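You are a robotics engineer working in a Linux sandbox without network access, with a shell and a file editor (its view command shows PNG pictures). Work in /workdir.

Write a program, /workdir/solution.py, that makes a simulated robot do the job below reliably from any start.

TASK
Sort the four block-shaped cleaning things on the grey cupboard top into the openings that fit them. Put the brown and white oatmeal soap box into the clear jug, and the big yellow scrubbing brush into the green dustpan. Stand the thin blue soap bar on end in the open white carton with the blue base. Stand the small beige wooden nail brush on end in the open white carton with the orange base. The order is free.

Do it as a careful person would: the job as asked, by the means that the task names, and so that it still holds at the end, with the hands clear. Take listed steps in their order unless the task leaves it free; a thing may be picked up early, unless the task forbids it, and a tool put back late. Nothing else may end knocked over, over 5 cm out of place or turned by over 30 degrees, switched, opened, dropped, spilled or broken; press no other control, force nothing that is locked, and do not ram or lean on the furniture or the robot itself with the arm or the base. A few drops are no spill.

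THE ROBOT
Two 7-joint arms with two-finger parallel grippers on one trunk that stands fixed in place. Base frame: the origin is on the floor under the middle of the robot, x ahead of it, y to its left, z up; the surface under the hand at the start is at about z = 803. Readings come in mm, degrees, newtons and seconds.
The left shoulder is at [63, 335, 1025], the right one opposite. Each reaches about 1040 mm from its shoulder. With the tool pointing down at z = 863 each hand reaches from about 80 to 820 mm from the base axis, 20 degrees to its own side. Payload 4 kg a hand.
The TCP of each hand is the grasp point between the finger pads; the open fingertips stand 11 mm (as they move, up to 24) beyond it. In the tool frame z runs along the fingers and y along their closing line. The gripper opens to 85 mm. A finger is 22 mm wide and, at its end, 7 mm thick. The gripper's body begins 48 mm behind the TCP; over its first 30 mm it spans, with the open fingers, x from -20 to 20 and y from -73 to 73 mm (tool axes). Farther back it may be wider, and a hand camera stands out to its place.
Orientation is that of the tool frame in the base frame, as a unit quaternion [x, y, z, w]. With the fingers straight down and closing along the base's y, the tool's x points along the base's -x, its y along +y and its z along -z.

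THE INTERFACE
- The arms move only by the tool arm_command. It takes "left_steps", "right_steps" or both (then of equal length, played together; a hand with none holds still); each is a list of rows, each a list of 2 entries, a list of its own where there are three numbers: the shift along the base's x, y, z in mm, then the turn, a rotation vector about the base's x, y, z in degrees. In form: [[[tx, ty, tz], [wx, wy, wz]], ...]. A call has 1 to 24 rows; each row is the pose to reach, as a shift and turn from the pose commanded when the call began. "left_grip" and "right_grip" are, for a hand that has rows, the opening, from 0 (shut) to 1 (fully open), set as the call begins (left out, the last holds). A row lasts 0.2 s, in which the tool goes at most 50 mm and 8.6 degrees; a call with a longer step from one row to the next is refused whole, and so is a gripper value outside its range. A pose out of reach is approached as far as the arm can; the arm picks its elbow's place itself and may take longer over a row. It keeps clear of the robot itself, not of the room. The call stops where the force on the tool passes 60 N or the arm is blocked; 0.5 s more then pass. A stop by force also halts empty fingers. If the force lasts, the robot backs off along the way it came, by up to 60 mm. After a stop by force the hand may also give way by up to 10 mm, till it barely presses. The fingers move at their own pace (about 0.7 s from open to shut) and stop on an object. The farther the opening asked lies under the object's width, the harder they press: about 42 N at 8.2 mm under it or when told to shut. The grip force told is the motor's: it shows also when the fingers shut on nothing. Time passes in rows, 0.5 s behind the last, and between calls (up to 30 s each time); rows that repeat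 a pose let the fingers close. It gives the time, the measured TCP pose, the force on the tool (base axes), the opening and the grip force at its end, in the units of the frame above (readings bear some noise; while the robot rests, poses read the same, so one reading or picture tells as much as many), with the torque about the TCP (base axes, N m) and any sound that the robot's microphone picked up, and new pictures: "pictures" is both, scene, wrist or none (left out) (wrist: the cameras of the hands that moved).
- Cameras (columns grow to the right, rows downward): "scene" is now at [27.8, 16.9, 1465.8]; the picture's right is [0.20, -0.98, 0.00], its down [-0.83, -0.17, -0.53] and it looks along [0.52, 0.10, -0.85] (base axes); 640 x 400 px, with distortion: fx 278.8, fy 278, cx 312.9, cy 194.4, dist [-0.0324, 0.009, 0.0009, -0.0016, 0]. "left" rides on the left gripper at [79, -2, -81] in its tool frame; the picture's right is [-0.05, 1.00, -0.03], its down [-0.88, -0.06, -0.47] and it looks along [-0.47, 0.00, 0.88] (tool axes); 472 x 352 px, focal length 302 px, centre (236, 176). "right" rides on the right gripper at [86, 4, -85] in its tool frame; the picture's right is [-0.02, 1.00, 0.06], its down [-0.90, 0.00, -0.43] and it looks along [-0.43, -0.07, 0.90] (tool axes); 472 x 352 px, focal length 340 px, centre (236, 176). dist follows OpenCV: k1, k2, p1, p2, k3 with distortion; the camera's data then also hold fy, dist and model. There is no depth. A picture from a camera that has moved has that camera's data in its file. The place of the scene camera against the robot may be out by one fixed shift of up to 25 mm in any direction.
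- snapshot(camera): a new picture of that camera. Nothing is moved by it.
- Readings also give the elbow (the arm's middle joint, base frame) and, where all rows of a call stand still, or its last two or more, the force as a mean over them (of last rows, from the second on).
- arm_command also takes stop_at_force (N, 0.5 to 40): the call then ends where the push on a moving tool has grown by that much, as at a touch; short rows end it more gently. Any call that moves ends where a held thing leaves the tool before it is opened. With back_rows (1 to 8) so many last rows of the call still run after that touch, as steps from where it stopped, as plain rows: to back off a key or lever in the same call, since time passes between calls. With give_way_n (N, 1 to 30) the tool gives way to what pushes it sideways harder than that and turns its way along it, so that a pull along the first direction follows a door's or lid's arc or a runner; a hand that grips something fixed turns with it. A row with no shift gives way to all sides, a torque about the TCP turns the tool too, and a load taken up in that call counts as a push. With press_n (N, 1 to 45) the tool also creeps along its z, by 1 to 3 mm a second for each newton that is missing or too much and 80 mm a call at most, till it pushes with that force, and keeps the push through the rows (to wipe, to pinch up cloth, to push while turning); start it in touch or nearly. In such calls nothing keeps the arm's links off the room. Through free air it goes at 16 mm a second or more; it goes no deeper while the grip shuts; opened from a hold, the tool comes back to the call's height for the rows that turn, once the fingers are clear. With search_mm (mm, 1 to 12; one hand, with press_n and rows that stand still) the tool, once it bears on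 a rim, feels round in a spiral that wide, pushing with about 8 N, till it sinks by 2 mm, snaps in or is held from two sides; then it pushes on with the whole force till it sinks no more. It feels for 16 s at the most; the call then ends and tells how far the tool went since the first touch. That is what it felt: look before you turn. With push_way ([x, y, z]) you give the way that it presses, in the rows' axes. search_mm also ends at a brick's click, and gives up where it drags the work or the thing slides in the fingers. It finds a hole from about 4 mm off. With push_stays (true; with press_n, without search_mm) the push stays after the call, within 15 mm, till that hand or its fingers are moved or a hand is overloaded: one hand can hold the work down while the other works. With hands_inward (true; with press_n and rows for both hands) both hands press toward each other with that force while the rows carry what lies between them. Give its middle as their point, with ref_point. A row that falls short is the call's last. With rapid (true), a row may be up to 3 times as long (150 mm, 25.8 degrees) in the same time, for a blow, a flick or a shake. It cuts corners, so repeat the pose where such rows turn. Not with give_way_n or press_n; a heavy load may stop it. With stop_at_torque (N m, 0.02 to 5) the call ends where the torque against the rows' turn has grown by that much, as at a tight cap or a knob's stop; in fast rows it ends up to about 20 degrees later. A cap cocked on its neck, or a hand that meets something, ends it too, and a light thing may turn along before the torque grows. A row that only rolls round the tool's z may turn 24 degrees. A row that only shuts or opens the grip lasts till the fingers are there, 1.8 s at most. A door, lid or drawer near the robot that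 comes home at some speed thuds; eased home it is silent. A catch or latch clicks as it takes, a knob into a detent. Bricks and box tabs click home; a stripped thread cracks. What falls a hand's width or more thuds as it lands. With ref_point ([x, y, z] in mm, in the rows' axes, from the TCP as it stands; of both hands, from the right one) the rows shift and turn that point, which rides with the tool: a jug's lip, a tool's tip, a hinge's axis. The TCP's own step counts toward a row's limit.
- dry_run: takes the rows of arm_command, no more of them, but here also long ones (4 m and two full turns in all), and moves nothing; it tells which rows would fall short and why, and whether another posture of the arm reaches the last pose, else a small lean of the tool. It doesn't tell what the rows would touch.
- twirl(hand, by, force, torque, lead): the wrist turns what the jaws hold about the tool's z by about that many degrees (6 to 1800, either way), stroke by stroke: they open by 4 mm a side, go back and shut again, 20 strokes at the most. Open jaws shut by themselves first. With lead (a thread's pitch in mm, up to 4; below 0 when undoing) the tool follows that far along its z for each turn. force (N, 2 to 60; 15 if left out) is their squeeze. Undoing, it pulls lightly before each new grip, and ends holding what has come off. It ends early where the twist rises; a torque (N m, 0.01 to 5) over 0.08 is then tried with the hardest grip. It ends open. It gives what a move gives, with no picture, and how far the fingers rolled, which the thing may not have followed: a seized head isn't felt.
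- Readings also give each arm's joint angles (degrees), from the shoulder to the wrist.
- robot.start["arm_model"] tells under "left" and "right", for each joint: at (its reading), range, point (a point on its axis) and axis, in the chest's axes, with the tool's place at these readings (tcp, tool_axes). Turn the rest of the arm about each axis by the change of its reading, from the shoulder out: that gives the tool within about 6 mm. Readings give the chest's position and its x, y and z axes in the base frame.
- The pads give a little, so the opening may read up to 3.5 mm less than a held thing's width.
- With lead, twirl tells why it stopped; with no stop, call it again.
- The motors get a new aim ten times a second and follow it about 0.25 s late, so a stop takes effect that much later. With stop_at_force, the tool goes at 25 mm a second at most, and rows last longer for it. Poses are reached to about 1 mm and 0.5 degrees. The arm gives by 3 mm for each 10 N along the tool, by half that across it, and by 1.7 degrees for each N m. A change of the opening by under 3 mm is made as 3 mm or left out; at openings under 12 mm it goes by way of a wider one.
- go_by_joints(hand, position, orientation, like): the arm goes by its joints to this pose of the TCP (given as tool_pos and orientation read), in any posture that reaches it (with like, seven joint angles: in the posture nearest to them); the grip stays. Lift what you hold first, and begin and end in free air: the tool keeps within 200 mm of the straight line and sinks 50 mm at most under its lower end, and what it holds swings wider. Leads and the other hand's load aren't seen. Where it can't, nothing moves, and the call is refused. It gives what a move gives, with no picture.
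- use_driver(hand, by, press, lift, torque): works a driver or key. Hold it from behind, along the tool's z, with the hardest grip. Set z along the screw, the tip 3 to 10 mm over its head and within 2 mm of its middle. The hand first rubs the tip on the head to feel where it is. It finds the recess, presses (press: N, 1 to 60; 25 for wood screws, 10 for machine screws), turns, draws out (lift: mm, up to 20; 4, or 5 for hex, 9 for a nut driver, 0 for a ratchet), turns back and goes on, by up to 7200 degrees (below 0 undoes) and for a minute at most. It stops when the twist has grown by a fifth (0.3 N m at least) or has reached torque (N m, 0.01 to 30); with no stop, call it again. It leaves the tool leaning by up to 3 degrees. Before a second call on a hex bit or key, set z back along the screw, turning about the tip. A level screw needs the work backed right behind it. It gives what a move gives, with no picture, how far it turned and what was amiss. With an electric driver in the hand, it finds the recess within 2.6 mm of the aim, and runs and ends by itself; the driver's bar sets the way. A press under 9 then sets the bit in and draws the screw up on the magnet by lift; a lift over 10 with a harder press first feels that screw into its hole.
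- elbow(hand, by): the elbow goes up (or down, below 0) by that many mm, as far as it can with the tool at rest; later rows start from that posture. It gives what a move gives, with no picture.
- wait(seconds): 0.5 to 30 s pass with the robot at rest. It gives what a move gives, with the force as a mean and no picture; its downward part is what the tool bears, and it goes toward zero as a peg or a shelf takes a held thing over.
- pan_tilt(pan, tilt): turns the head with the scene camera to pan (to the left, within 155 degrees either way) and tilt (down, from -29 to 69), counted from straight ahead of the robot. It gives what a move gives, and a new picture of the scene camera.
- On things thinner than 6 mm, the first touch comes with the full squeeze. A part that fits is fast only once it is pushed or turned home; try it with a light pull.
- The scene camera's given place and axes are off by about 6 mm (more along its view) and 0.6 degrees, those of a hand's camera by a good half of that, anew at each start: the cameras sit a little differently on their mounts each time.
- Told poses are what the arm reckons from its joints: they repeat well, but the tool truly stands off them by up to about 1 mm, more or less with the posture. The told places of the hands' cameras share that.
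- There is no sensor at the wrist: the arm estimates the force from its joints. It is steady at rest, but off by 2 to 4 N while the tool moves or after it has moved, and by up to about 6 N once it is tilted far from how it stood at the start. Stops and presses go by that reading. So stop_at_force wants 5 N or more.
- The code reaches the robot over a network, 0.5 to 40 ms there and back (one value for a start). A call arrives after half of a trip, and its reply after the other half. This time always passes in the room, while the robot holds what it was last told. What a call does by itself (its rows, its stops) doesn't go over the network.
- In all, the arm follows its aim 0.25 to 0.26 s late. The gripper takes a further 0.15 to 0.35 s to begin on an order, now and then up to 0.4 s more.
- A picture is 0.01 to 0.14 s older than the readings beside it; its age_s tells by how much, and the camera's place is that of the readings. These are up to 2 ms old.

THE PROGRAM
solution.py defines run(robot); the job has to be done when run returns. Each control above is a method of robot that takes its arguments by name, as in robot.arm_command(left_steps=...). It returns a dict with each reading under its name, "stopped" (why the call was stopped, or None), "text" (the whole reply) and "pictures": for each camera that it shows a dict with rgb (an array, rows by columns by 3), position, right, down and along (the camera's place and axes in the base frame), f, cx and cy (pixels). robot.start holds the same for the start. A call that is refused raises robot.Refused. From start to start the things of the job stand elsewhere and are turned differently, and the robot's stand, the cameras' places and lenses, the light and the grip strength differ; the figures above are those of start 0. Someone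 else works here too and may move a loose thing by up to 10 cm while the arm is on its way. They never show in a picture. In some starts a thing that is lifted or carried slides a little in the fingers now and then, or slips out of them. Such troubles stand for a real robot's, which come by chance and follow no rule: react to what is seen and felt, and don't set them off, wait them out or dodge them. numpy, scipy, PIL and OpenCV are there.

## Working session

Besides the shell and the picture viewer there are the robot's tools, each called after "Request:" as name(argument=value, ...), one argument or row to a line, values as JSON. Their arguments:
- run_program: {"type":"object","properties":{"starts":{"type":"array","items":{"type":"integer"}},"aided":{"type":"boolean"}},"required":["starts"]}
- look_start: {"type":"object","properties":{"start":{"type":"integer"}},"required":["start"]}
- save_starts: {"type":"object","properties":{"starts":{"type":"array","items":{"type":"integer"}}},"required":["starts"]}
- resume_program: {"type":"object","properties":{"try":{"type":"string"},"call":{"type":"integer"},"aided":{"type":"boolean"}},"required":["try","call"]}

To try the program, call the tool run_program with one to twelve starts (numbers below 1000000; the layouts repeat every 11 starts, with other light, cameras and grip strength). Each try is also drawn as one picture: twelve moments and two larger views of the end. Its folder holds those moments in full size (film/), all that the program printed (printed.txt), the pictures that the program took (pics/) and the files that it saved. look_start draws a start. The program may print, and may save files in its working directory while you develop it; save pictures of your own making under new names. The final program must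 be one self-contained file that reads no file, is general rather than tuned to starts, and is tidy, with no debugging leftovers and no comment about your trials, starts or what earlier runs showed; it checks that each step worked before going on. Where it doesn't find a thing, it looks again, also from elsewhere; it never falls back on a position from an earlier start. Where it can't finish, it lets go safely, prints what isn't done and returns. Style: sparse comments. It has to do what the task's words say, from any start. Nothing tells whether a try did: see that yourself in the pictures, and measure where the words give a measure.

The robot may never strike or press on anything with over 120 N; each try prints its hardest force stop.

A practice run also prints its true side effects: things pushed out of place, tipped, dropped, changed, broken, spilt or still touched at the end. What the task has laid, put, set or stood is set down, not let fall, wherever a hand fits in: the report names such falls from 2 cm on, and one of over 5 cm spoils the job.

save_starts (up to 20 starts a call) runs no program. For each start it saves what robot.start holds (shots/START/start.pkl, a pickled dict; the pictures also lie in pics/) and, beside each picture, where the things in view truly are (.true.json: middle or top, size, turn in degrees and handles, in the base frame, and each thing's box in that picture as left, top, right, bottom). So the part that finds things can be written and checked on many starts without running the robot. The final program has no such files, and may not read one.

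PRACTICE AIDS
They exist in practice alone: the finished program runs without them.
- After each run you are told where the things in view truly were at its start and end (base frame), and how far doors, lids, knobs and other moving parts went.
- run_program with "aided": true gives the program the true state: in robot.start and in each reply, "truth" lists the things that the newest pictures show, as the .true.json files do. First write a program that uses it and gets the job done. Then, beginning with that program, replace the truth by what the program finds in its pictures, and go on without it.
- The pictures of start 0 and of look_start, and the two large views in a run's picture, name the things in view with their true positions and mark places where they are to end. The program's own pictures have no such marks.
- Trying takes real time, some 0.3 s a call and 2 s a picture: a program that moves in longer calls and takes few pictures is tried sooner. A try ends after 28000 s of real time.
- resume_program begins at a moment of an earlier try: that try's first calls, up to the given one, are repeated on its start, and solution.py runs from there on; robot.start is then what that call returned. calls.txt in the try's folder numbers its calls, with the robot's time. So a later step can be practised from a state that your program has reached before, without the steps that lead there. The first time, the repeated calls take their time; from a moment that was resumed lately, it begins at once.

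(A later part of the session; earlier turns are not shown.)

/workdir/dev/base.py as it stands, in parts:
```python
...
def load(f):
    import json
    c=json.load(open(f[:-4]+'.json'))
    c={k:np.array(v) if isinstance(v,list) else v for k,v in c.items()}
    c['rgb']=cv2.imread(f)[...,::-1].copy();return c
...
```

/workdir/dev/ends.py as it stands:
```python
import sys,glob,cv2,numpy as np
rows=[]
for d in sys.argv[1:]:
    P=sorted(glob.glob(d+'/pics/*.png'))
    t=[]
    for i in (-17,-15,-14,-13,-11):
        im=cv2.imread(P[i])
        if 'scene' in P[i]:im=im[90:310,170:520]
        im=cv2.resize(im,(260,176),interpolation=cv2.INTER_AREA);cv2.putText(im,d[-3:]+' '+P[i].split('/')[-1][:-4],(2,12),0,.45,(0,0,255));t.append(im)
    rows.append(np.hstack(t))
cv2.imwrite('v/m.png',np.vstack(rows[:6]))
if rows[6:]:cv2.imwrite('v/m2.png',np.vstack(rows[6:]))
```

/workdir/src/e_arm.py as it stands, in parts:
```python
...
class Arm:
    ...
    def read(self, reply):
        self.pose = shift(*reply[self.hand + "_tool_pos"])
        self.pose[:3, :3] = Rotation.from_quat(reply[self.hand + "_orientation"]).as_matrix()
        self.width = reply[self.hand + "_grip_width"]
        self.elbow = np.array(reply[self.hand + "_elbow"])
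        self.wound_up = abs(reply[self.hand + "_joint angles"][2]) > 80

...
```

Request:
resume_program(
  try="028_start208",
  call=214,
  aided=true,
)

```text
start 208: the program ran to its end; ended at 372 s after 2 calls; force stops 0; side effects: nail brush is still touched; picture: runs/030_start208/film.png
truly, at the start (base frame, mm): blue soap bar middle [498.0, -265.0, 798.0], turned 4.0 degrees; light bulb box middle [506.0, -174.0, 852.0], turned 80.0 degrees; nail brush middle [500.0, -80.0, 810.0], turned 152.0 degrees; light bulb box middle [378.0, -169.0, 852.0], turned -88.0 degrees; soap box middle [456.0, 52.0, 810.0], turned 11.0 degrees; measuring jug middle [650.0, 59.0, 866.0], turned 74.0 degrees; scrubbing brush middle [423.0, 132.0, 835.0], turned -172.0 degrees; dustpan middle [562.0, 279.0, 825.0], turned 166.0 degrees
truly, at the end (base frame, mm): blue soap bar middle [498.0, -265.0, 798.0], turned 4.0 degrees; light bulb box middle [506.0, -174.0, 852.0], turned 80.0 degrees; nail brush middle [378.0, -169.0, 891.0], turned -172.0 degrees; light bulb box middle [378.0, -169.0, 852.0], turned -88.0 degrees; soap box middle [657.0, 45.0, 843.0], turned 36.0 degrees; measuring jug middle [650.0, 59.0, 866.0], turned 74.0 degrees; scrubbing brush middle [522.0, 289.0, 839.0], turned -104.0 degrees; dustpan middle [562.0, 279.0, 825.0], turned 166.0 degrees
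truly, parts that move: right cupboard door turns from 0 (shut) to 108 (open) degrees: 0 at the start, 0 to 0 on the way, 0 at the end
left [377.8, -168.4, 937.3] [-0.021, 1.0, -0.003, 0.002] 34.1 [-0.9, 0.5, 1.3]
right [390.0, -639.3, 1180.0] [0.941, 0.34, -0.001, 0.0] 85.1 [-0.3, 0.8, -0.1]
[('light', [506.0, -174.0, 852.0], 80.0, 0), ('nail ', [378.0, -169.0, 891.0], -172.0, 90), ('light', [378.0, -169.0, 852.0], -88.0, 0)]
[('light', [506.0, -174.0, 852.0], 80.0, 0), ('nail ', [378.0, -169.0, 891.0], -172.0, 90), ('light', [378.0, -169.0, 852.0], -88.0, 0)]
```

Request:
resume_program(
  try="028_start208",
  call=215,
  aided=true,
)

```text
start 208: the program ran to its end; ended at 374 s after 2 calls; force stops 0; side effects: none; picture: runs/031_start208/film.png
truly, at the start (base frame, mm): blue soap bar middle [498.0, -265.0, 798.0], turned 4.0 degrees; light bulb box middle [506.0, -174.0, 852.0], turned 80.0 degrees; nail brush middle [500.0, -80.0, 810.0], turned 152.0 degrees; light bulb box middle [378.0, -169.0, 852.0], turned -88.0 degrees; soap box middle [456.0, 52.0, 810.0], turned 11.0 degrees; measuring jug middle [650.0, 59.0, 866.0], turned 74.0 degrees; scrubbing brush middle [423.0, 132.0, 835.0], turned -172.0 degrees; dustpan middle [562.0, 279.0, 825.0], turned 166.0 degrees
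truly, at the end (base frame, mm): blue soap bar middle [498.0, -265.0, 798.0], turned 4.0 degrees; light bulb box middle [506.0, -174.0, 852.0], turned 80.0 degrees; nail brush middle [376.0, -176.0, 843.0], turned 86.0 degrees; light bulb box middle [378.0, -169.0, 852.0], turned -88.0 degrees; soap box middle [657.0, 45.0, 843.0], turned 36.0 degrees; measuring jug middle [650.0, 59.0, 866.0], turned 74.0 degrees; scrubbing brush middle [522.0, 289.0, 839.0], turned -104.0 degrees; dustpan middle [562.0, 279.0, 825.0], turned 166.0 degrees
left [377.5, -168.4, 936.9] [-0.018, 1.0, -0.005, 0.001] 46.0 [-0.8, -0.1, 1.6]
right [390.2, -639.3, 1180.4] [0.941, 0.34, -0.001, 0.0] 85.1 [-0.8, 0.9, -0.3]
[('light', [506.0, -174.0, 852.0], 80.0, 0), ('nail ', [377.0, -176.0, 843.0], 94.0, 84), ('light', [378.0, -169.0, 852.0], -88.0, 0)]
[('light', [506.0, -174.0, 852.0], 80.0, 0), ('nail ', [376.0, -176.0, 843.0], 86.0, 84), ('light', [378.0, -169.0, 852.0], -88.0, 0)]
```

```bash
cd /workdir && cat > solution.py <<'E'
def run(robot):
    for k in range(12):
        r=robot.snapshot(camera='scene')
        print(r['t'],[(t['name'][:5],t['centre'],t['yaw'],t['tilt']) for t in r['truth'] if t['name'] in('nail brush','light bulb box') and t['centre'][0]<450])
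        robot.wait(seconds=0.5)
E
```

```text
(no output)
```

Request:
resume_program(
  try="028_start208",
  call=215,
  aided=true,
)

```text
start 208: the program crashed; ended at 374 s after 1 calls; force stops 0; side effects: none; picture: runs/032_start208/film.png
truly, at the start (base frame, mm): blue soap bar middle [498.0, -265.0, 798.0], turned 4.0 degrees; light bulb box middle [506.0, -174.0, 852.0], turned 80.0 degrees; nail brush middle [500.0, -80.0, 810.0], turned 152.0 degrees; light bulb box middle [378.0, -169.0, 852.0], turned -88.0 degrees; soap box middle [456.0, 52.0, 810.0], turned 11.0 degrees; measuring jug middle [650.0, 59.0, 866.0], turned 74.0 degrees; scrubbing brush middle [423.0, 132.0, 835.0], turned -172.0 degrees; dustpan middle [562.0, 279.0, 825.0], turned 166.0 degrees
truly, at the end (base frame, mm): blue soap bar middle [498.0, -265.0, 798.0], turned 4.0 degrees; light bulb box middle [506.0, -174.0, 852.0], turned 80.0 degrees; nail brush middle [377.0, -176.0, 843.0], turned 94.0 degrees; light bulb box middle [378.0, -169.0, 852.0], turned -88.0 degrees; soap box middle [657.0, 45.0, 843.0], turned 36.0 degrees; measuring jug middle [650.0, 59.0, 866.0], turned 74.0 degrees; scrubbing brush middle [522.0, 289.0, 839.0], turned -104.0 degrees; dustpan middle [562.0, 279.0, 825.0], turned 166.0 degrees
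Traceback (most recent call last):
  File "solution.py", line 4, in run
    print(r['t'],[(t['name'][:5],t['centre'],t['yaw'],t['tilt']) for t in r['truth'] if t['name'] in('nail brush','light bulb box') and t['centre'][0]<450])
          ~^^^^^
KeyError: 't'
```

```bash
cd /workdir && cp solution.py dev/probe_still.py && cp dev/solution_028.py solution.py && md5sum solution.py
```

```text
9f6f24068e721063e08b7e0dfa71cbd0  solution.py
```

```bash
cd /workdir && sed -i "s/print(r\['t'\],/print(k,/" dev/probe_still.py && cp dev/probe_still.py solution.py && cat solution.py
```

```text
def run(robot):
    for k in range(12):
        r=robot.snapshot(camera='scene')
        print(k,[(t['name'][:5],t['centre'],t['yaw'],t['tilt']) for t in r['truth'] if t['name'] in('nail brush','light bulb box') and t['centre'][0]<450])
        robot.wait(seconds=0.5)
```

Request:
resume_program(
  try="028_start208",
  call=215,
  aided=true,
)

```text
start 208: the program ran to its end; ended at 386 s after 24 calls; force stops 0; side effects: none; picture: runs/033_start208/film.png
truly, at the start (base frame, mm): blue soap bar middle [498.0, -265.0, 798.0], turned 4.0 degrees; light bulb box middle [506.0, -174.0, 852.0], turned 80.0 degrees; nail brush middle [500.0, -80.0, 810.0], turned 152.0 degrees; light bulb box middle [378.0, -169.0, 852.0], turned -88.0 degrees; soap box middle [456.0, 52.0, 810.0], turned 11.0 degrees; measuring jug middle [650.0, 59.0, 866.0], turned 74.0 degrees; scrubbing brush middle [423.0, 132.0, 835.0], turned -172.0 degrees; dustpan middle [562.0, 279.0, 825.0], turned 166.0 degrees
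truly, at the end (base frame, mm): blue soap bar middle [498.0, -265.0, 798.0], turned 4.0 degrees; light bulb box middle [506.0, -174.0, 852.0], turned 80.0 degrees; nail brush middle [353.0, -174.0, 842.0], turned 65.0 degrees; light bulb box middle [351.0, -172.0, 852.0], turned -114.0 degrees; soap box middle [657.0, 45.0, 843.0], turned 36.0 degrees; measuring jug middle [650.0, 59.0, 866.0], turned 74.0 degrees; scrubbing brush middle [522.0, 289.0, 839.0], turned -104.0 degrees; dustpan middle [562.0, 279.0, 825.0], turned 166.0 degrees
0 [('nail ', [377.0, -176.0, 843.0], 94.0, 84), ('light', [378.0, -169.0, 852.0], -88.0, 0)]
1 [('nail ', [353.0, -174.0, 842.0], 65.0, 76), ('light', [351.0, -172.0, 852.0], -114.0, 0)]
2 [('nail ', [353.0, -174.0, 842.0], 65.0, 76), ('light', [351.0, -172.0, 852.0], -114.0, 0)]
3 [('nail ', [353.0, -174.0, 842.0], 65.0, 76), ('light', [351.0, -172.0, 852.0], -114.0, 0)]
4 [('nail ', [353.0, -174.0, 842.0], 65.0, 76), ('light', [351.0, -172.0, 852.0], -114.0, 0)]
5 [('nail ', [353.0, -174.0, 842.0], 65.0, 76), ('light', [351.0, -172.0, 852.0], -114.0, 0)]
6 [('nail ', [353.0, -174.0, 842.0], 65.0, 76), ('light', [351.0, -172.0, 852.0], -114.0, 0)]
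7 [('nail ', [353.0, -174.0, 842.0], 65.0, 76), ('light', [351.0, -172.0, 852.0], -114.0, 0)]
8 [('nail ', [353.0, -174.0, 842.0], 65.0, 76), ('light', [351.0, -172.0, 852.0], -114.0, 0)]
9 [('nail ', [353.0, -174.0, 842.0], 65.0, 76), ('light', [351.0, -172.0, 852.0], -114.0, 0)]
10 [('nail ', [353.0, -174.0, 842.0], 65.0, 76), ('light', [351.0, -172.0, 852.0], -114.0, 0)]
11 [('nail ', [353.0, -174.0, 842.0], 65.0, 76), ('light', [351.0, -172.0, 852.0], -114.0, 0)]
```

```bash
cd /workdir && cp dev/solution_028.py solution.py && md5sum solution.py
```

```text
9f6f24068e721063e08b7e0dfa71cbd0  solution.py
```

```bash
cd /workdir && cat > dev/kick.py <<'E'
import sys,re,pickle,numpy as np
R=[]
for d in sys.argv[1:]:
    try:S=pickle.load(open(d+'/shots.pkl','rb'));L=open(d+'/log.txt').read().split('\n')
    except OSError:continue
    for k,l in enumerate(L):
        if 'nail brush FINAL' not in l or 'carton v' not in L[k-1]:continue
        i=int(re.search(r'carton v(\d+)',L[k-1])[1])
        def get(j,n,near=None):
            T=[t for s in S[j:j+2] for t in s['truth'] or [] if t['name']==n]
            return min(T,key=lambda t:0 if near is None else np.linalg.norm(np.subtract(t['centre'],near))) if T else None
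        a,b=get(i-2,'nail brush'),get(i,'nail brush')
        if not(a and b):continue
        c,e=get(i-2,'light bulb box',a['centre']),get(i,'light bulb box',b['centre'])
        h=S[i-2]['held']['nail brush'][0];T=S[i-2]['arms'][S[i-2]['cam']][0];z=h[:2,2]
        mv=np.subtract(e['centre'],c['centre'])[:2]
        R.append((np.linalg.norm(mv),f"{d[5:8]}_{d[14:]:3} mv {np.linalg.norm(mv):4.1f} along {mv@z:5.1f} dyaw {(e['yaw']-c['yaw']+180)%360-180:3.0f} tilt {b['tilt']:3} end {np.subtract(b['centre'],e['centre'])[:2]@z:5.1f} off {np.subtract(a['centre'],c['centre'])[:2]@z:4.1f} rel {(np.degrees(np.arctan2(z[1],z[0]))-c['yaw']+45)%360-45:4.0f} lean {np.degrees(np.arcsin(T[2,0])):3.0f}"))
for _,s in sorted(R,reverse=True):print(s)
E
python dev/kick.py runs/01[6-9]* runs/025* runs/027*
```

```text
016_22  mv  8.5 along  -8.5 dyaw  -1 tilt  85 end  -7.3 off -1.5 rel    1 lean  -0
027_110 mv  7.1 along  -7.0 dyaw   0 tilt  83 end  -6.3 off -0.3 rel  181 lean   0
019_50  mv  5.0 along  -5.0 dyaw   0 tilt  83 end  -5.9 off  1.1 rel  180 lean  -2
017_32  mv  5.0 along  -5.0 dyaw   0 tilt  90 end  -3.0 off -1.1 rel  180 lean   0
019_47  mv  4.2 along   4.2 dyaw   0 tilt  90 end  -8.8 off -1.4 rel  267 lean -30
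025_55  mv  4.1 along  -4.1 dyaw  -1 tilt  83 end  -6.3 off -0.3 rel  180 lean   1
019_49  mv  4.1 along  -4.1 dyaw   0 tilt  90 end  -3.9 off -1.8 rel  254 lean -20
019_43  mv  4.0 along   4.0 dyaw   0 tilt  84 end  -6.9 off  0.0 rel   -0 lean  -1
019_16  mv  3.2 along   3.1 dyaw   0 tilt  83 end  -3.1 off  1.0 rel  254 lean -10
016_16  mv  3.2 along   2.6 dyaw   2 tilt  84 end  -4.1 off  0.4 rel   69 lean -28
017_16  mv  3.0 along  -3.0 dyaw   1 tilt  90 end   3.1 off  2.1 rel  254 lean -20
025_52  mv  2.2 along  -2.2 dyaw  -1 tilt  84 end  -4.8 off  1.5 rel  178 lean  -5
025_61  mv  1.4 along  -1.1 dyaw   1 tilt  90 end  -6.1 off -2.2 rel    0 lean   2
025_60  mv  1.4 along  -0.8 dyaw   0 tilt  90 end  -6.4 off -0.8 rel  254 lean -20
027_102 mv  1.0 along  -0.6 dyaw   0 tilt  90 end  -4.3 off  1.0 rel   91 lean -29
025_59  mv  1.0 along  -1.0 dyaw   0 tilt  85 end  -6.9 off -1.0 rel   -1 lean   1
025_57  mv  1.0 along  -1.0 dyaw   0 tilt  83 end  -6.0 off  0.9 rel  181 lean   0
025_54  mv  1.0 along  -1.0 dyaw   0 tilt  84 end  -5.9 off -0.0 rel  179 lean   1
025_53  mv  1.0 along  -0.9 dyaw   0 tilt  90 end  -5.8 off  0.0 rel   15 lean -20
025_51  mv  1.0 along  -1.0 dyaw   0 tilt  85 end  -7.1 off -0.1 rel   91 lean -30
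019_48  mv  1.0 along  -1.0 dyaw   0 tilt  90 end  -3.0 off  1.0 rel  179 lean   0
018_43  mv  1.0 along   1.0 dyaw   0 tilt  84 end  -7.0 off -1.0 rel   -1 lean   1
018_42  mv  1.0 along   0.9 dyaw   0 tilt  90 end  -1.8 off -0.5 rel  195 lean -20
017_33  mv  1.0 along  -0.3 dyaw   0 tilt  84 end  -7.3 off  0.7 rel   -0 lean  -0
017_31  mv  1.0 along  -0.9 dyaw   0 tilt  90 end  -5.8 off  0.1 rel   15 lean -20
016_20  mv  1.0 along  -0.5 dyaw   0 tilt  90 end   0.8 off  0.3 rel  194 lean -20
016_12  mv  1.0 along   0.0 dyaw  -1 tilt  90 end  -1.9 off -0.9 rel  256 lean -30
027_108 mv  0.0 along   0.0 dyaw   0 tilt  90 end  -0.1 off  1.0 rel  167 lean  41
027_107 mv  0.0 along   0.0 dyaw   0 tilt  90 end  -2.7 off -0.4 rel    1 lean   1
027_104 mv  0.0 along   0.0 dyaw  -1 tilt  85 end  -4.1 off  1.9 rel  250 lean -16
027_100 mv  0.0 along   0.0 dyaw   0 tilt  90 end  -7.0 off -1.0 rel   75 lean -29
025_58  mv  0.0 along   0.0 dyaw   0 tilt  84 end  -6.6 off  0.2 rel   90 lean -29
025_56  mv  0.0 along   0.0 dyaw   0 tilt  90 end  -1.1 off -1.0 rel  254 lean -38
019_46  mv  0.0 along   0.0 dyaw   0 tilt  84 end  -7.0 off -1.0 rel    1 lean  10
019_45  mv  0.0 along   0.0 dyaw   0 tilt  90 end   1.1 off  0.0 rel   74 lean -28
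019_41  mv  0.0 along   0.0 dyaw   0 tilt  90 end  -1.0 off -0.1 rel   -1 lean  -2
019_36  mv  0.0 along   0.0 dyaw   0 tilt  85 end  -8.1 off  1.5 rel   87 lean -30
018_44  mv  0.0 along   0.0 dyaw   0 tilt  83 end  -5.8 off  0.5 rel   -1 lean   0
018_40  mv  0.0 along   0.0 dyaw   0 tilt  90 end  -9.1 off  0.9 rel  271 lean -19
018_39  mv  0.0 along   0.0 dyaw   1 tilt  83 end  -6.0 off  1.1 rel  182 lean   1
018_38  mv  0.0 along   0.0 dyaw   0 tilt  90 end  -1.5 off -0.5 rel   75 lean -20
018_37  mv  0.0 along   0.0 dyaw   0 tilt  84 end  -7.0 off  1.0 rel  179 lean   1
018_36  mv  0.0 along   0.0 dyaw   0 tilt  83 end  -5.6 off  1.7 rel   89 lean -21
018_35  mv  0.0 along   0.0 dyaw   0 tilt  86 end  -9.0 off -1.0 rel    1 lean  10
018_34  mv  0.0 along   0.0 dyaw   0 tilt  90 end  -0.2 off -0.2 rel   74 lean -29
017_30  mv  0.0 along   0.0 dyaw   0 tilt  85 end  -6.7 off -0.5 rel   -1 lean   2
017_28  mv  0.0 along   0.0 dyaw   0 tilt  90 end  -3.1 off -1.2 rel    0 lean   1
017_25  mv  0.0 along   0.0 dyaw   0 tilt  90 end  -1.0 off -0.2 rel  269 lean -19
017_23  mv  0.0 along   0.0 dyaw   0 tilt  90 end  -2.1 off -0.9 rel   73 lean -36
017_18  mv  0.0 along   0.0 dyaw   0 tilt  84 end  -7.0 off  0.0 rel  272 lean -17
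017_15  mv  0.0 along   0.0 dyaw   0 tilt  90 end   1.0 off  1.0 rel  179 lean   0
017_13  mv  0.0 along   0.0 dyaw   0 tilt  90 end  -0.1 off  1.9 rel  182 lean  -1
016_21  mv  0.0 along   0.0 dyaw   0 tilt  84 end  -7.0 off -1.0 rel   -0 lean  -1
016_19  mv  0.0 along   0.0 dyaw   0 tilt  83 end  -7.1 off  0.9 rel  181 lean   3
016_18  mv  0.0 along   0.0 dyaw   0 tilt  84 end  -7.0 off  1.0 rel  271 lean -24
016_17  mv  0.0 along   0.0 dyaw   0 tilt  85 end  -7.2 off -1.2 rel    0 lean   1
016_14  mv  0.0 along   0.0 dyaw   0 tilt  84 end  -6.7 off -0.2 rel  268 lean -20
016_13  mv  0.0 along   0.0 dyaw   0 tilt  90 end   0.9 off  2.1 rel  180 lean  15
```

```bash
cd /workdir && python dev/ends.py runs/028_* && md5sum solution.py runs/028_start210/solution.py && cat runs/028_*/printed.txt | grep -v "^The " | sort | uniq -c; grep -l "lost" runs/028_*/printed.txt | wc -l; grep -c -E "truth|pickle|open\(" solution.py
```

```text
9f6f24068e721063e08b7e0dfa71cbd0  solution.py
9f6f24068e721063e08b7e0dfa71cbd0  runs/028_start210/solution.py
      1 blue soap bar: the fingers closed to 33 mm, which is not its width
      2 blue soap bar: the left hand has lost what it held
      1 nail brush: it did not go into the orange carton
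      2 nail brush: the left hand has lost what it held
      1 nail brush: the nail brush does not show where it was
      2 nail brush: the orange carton does not show where it was
      2 scrubbing brush: the left hand has lost what it held
      1 scrubbing brush: the scrubbing brush does not show where it was
      1 soap box: the right hand has lost what it held
5
0
```

View /workdir/v/m.png

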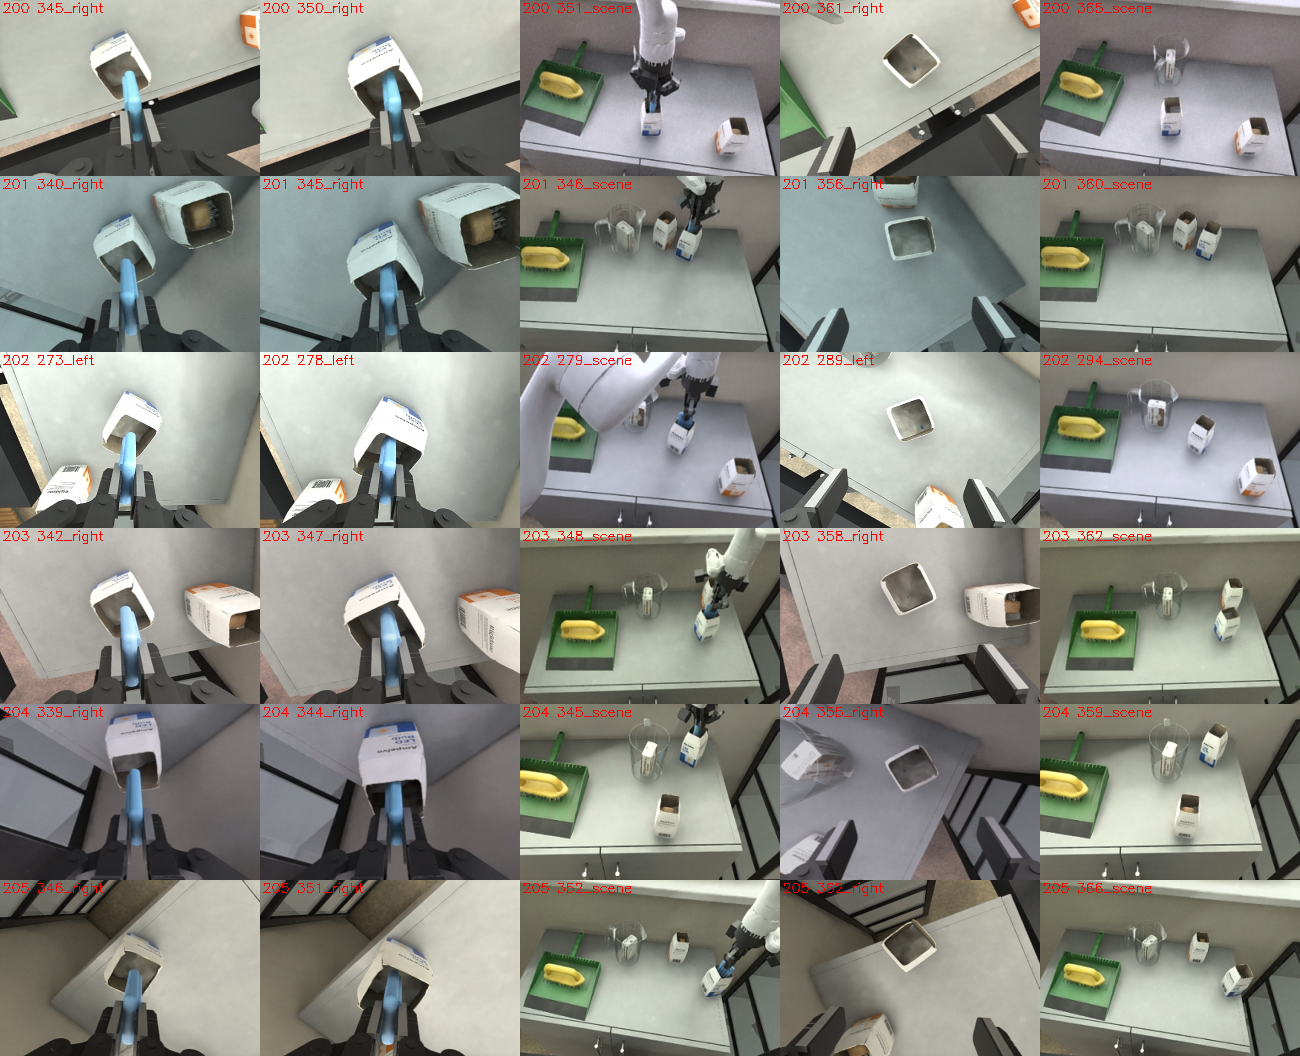

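View /workdir/v/m2.png

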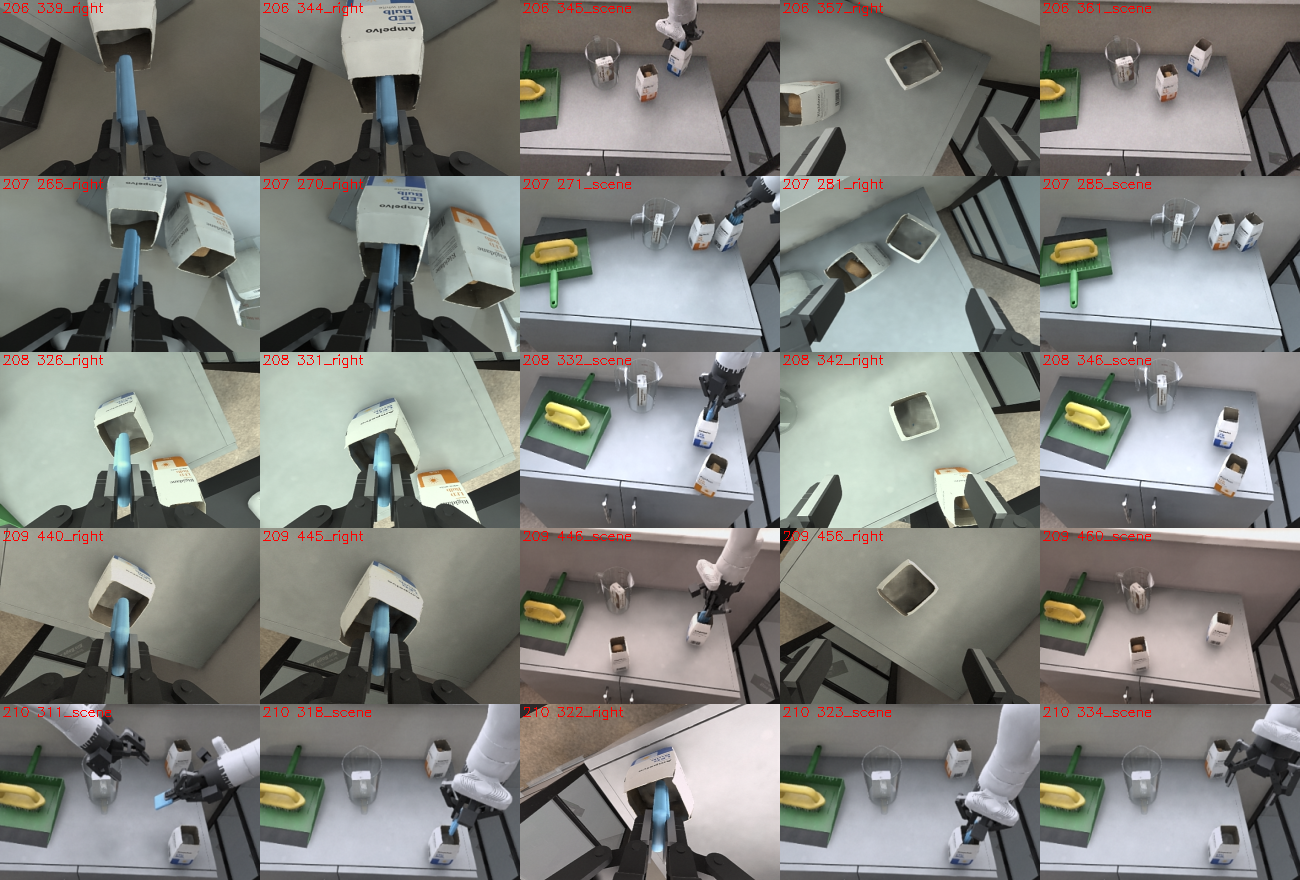

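```bash
cd /workdir && md5sum solution.py dev/solution_028.py && python -c "import ast;t=ast.parse(open('solution.py').read());print('run' in [n.name for n in t.body if isinstance(n,ast.FunctionDef)])" && grep -nE "truth|open\(|pickle|imwrite|imread" solution.py | head
```

```text
9f6f24068e721063e08b7e0dfa71cbd0  solution.py
9f6f24068e721063e08b7e0dfa71cbd0  dev/solution_028.py
True
```

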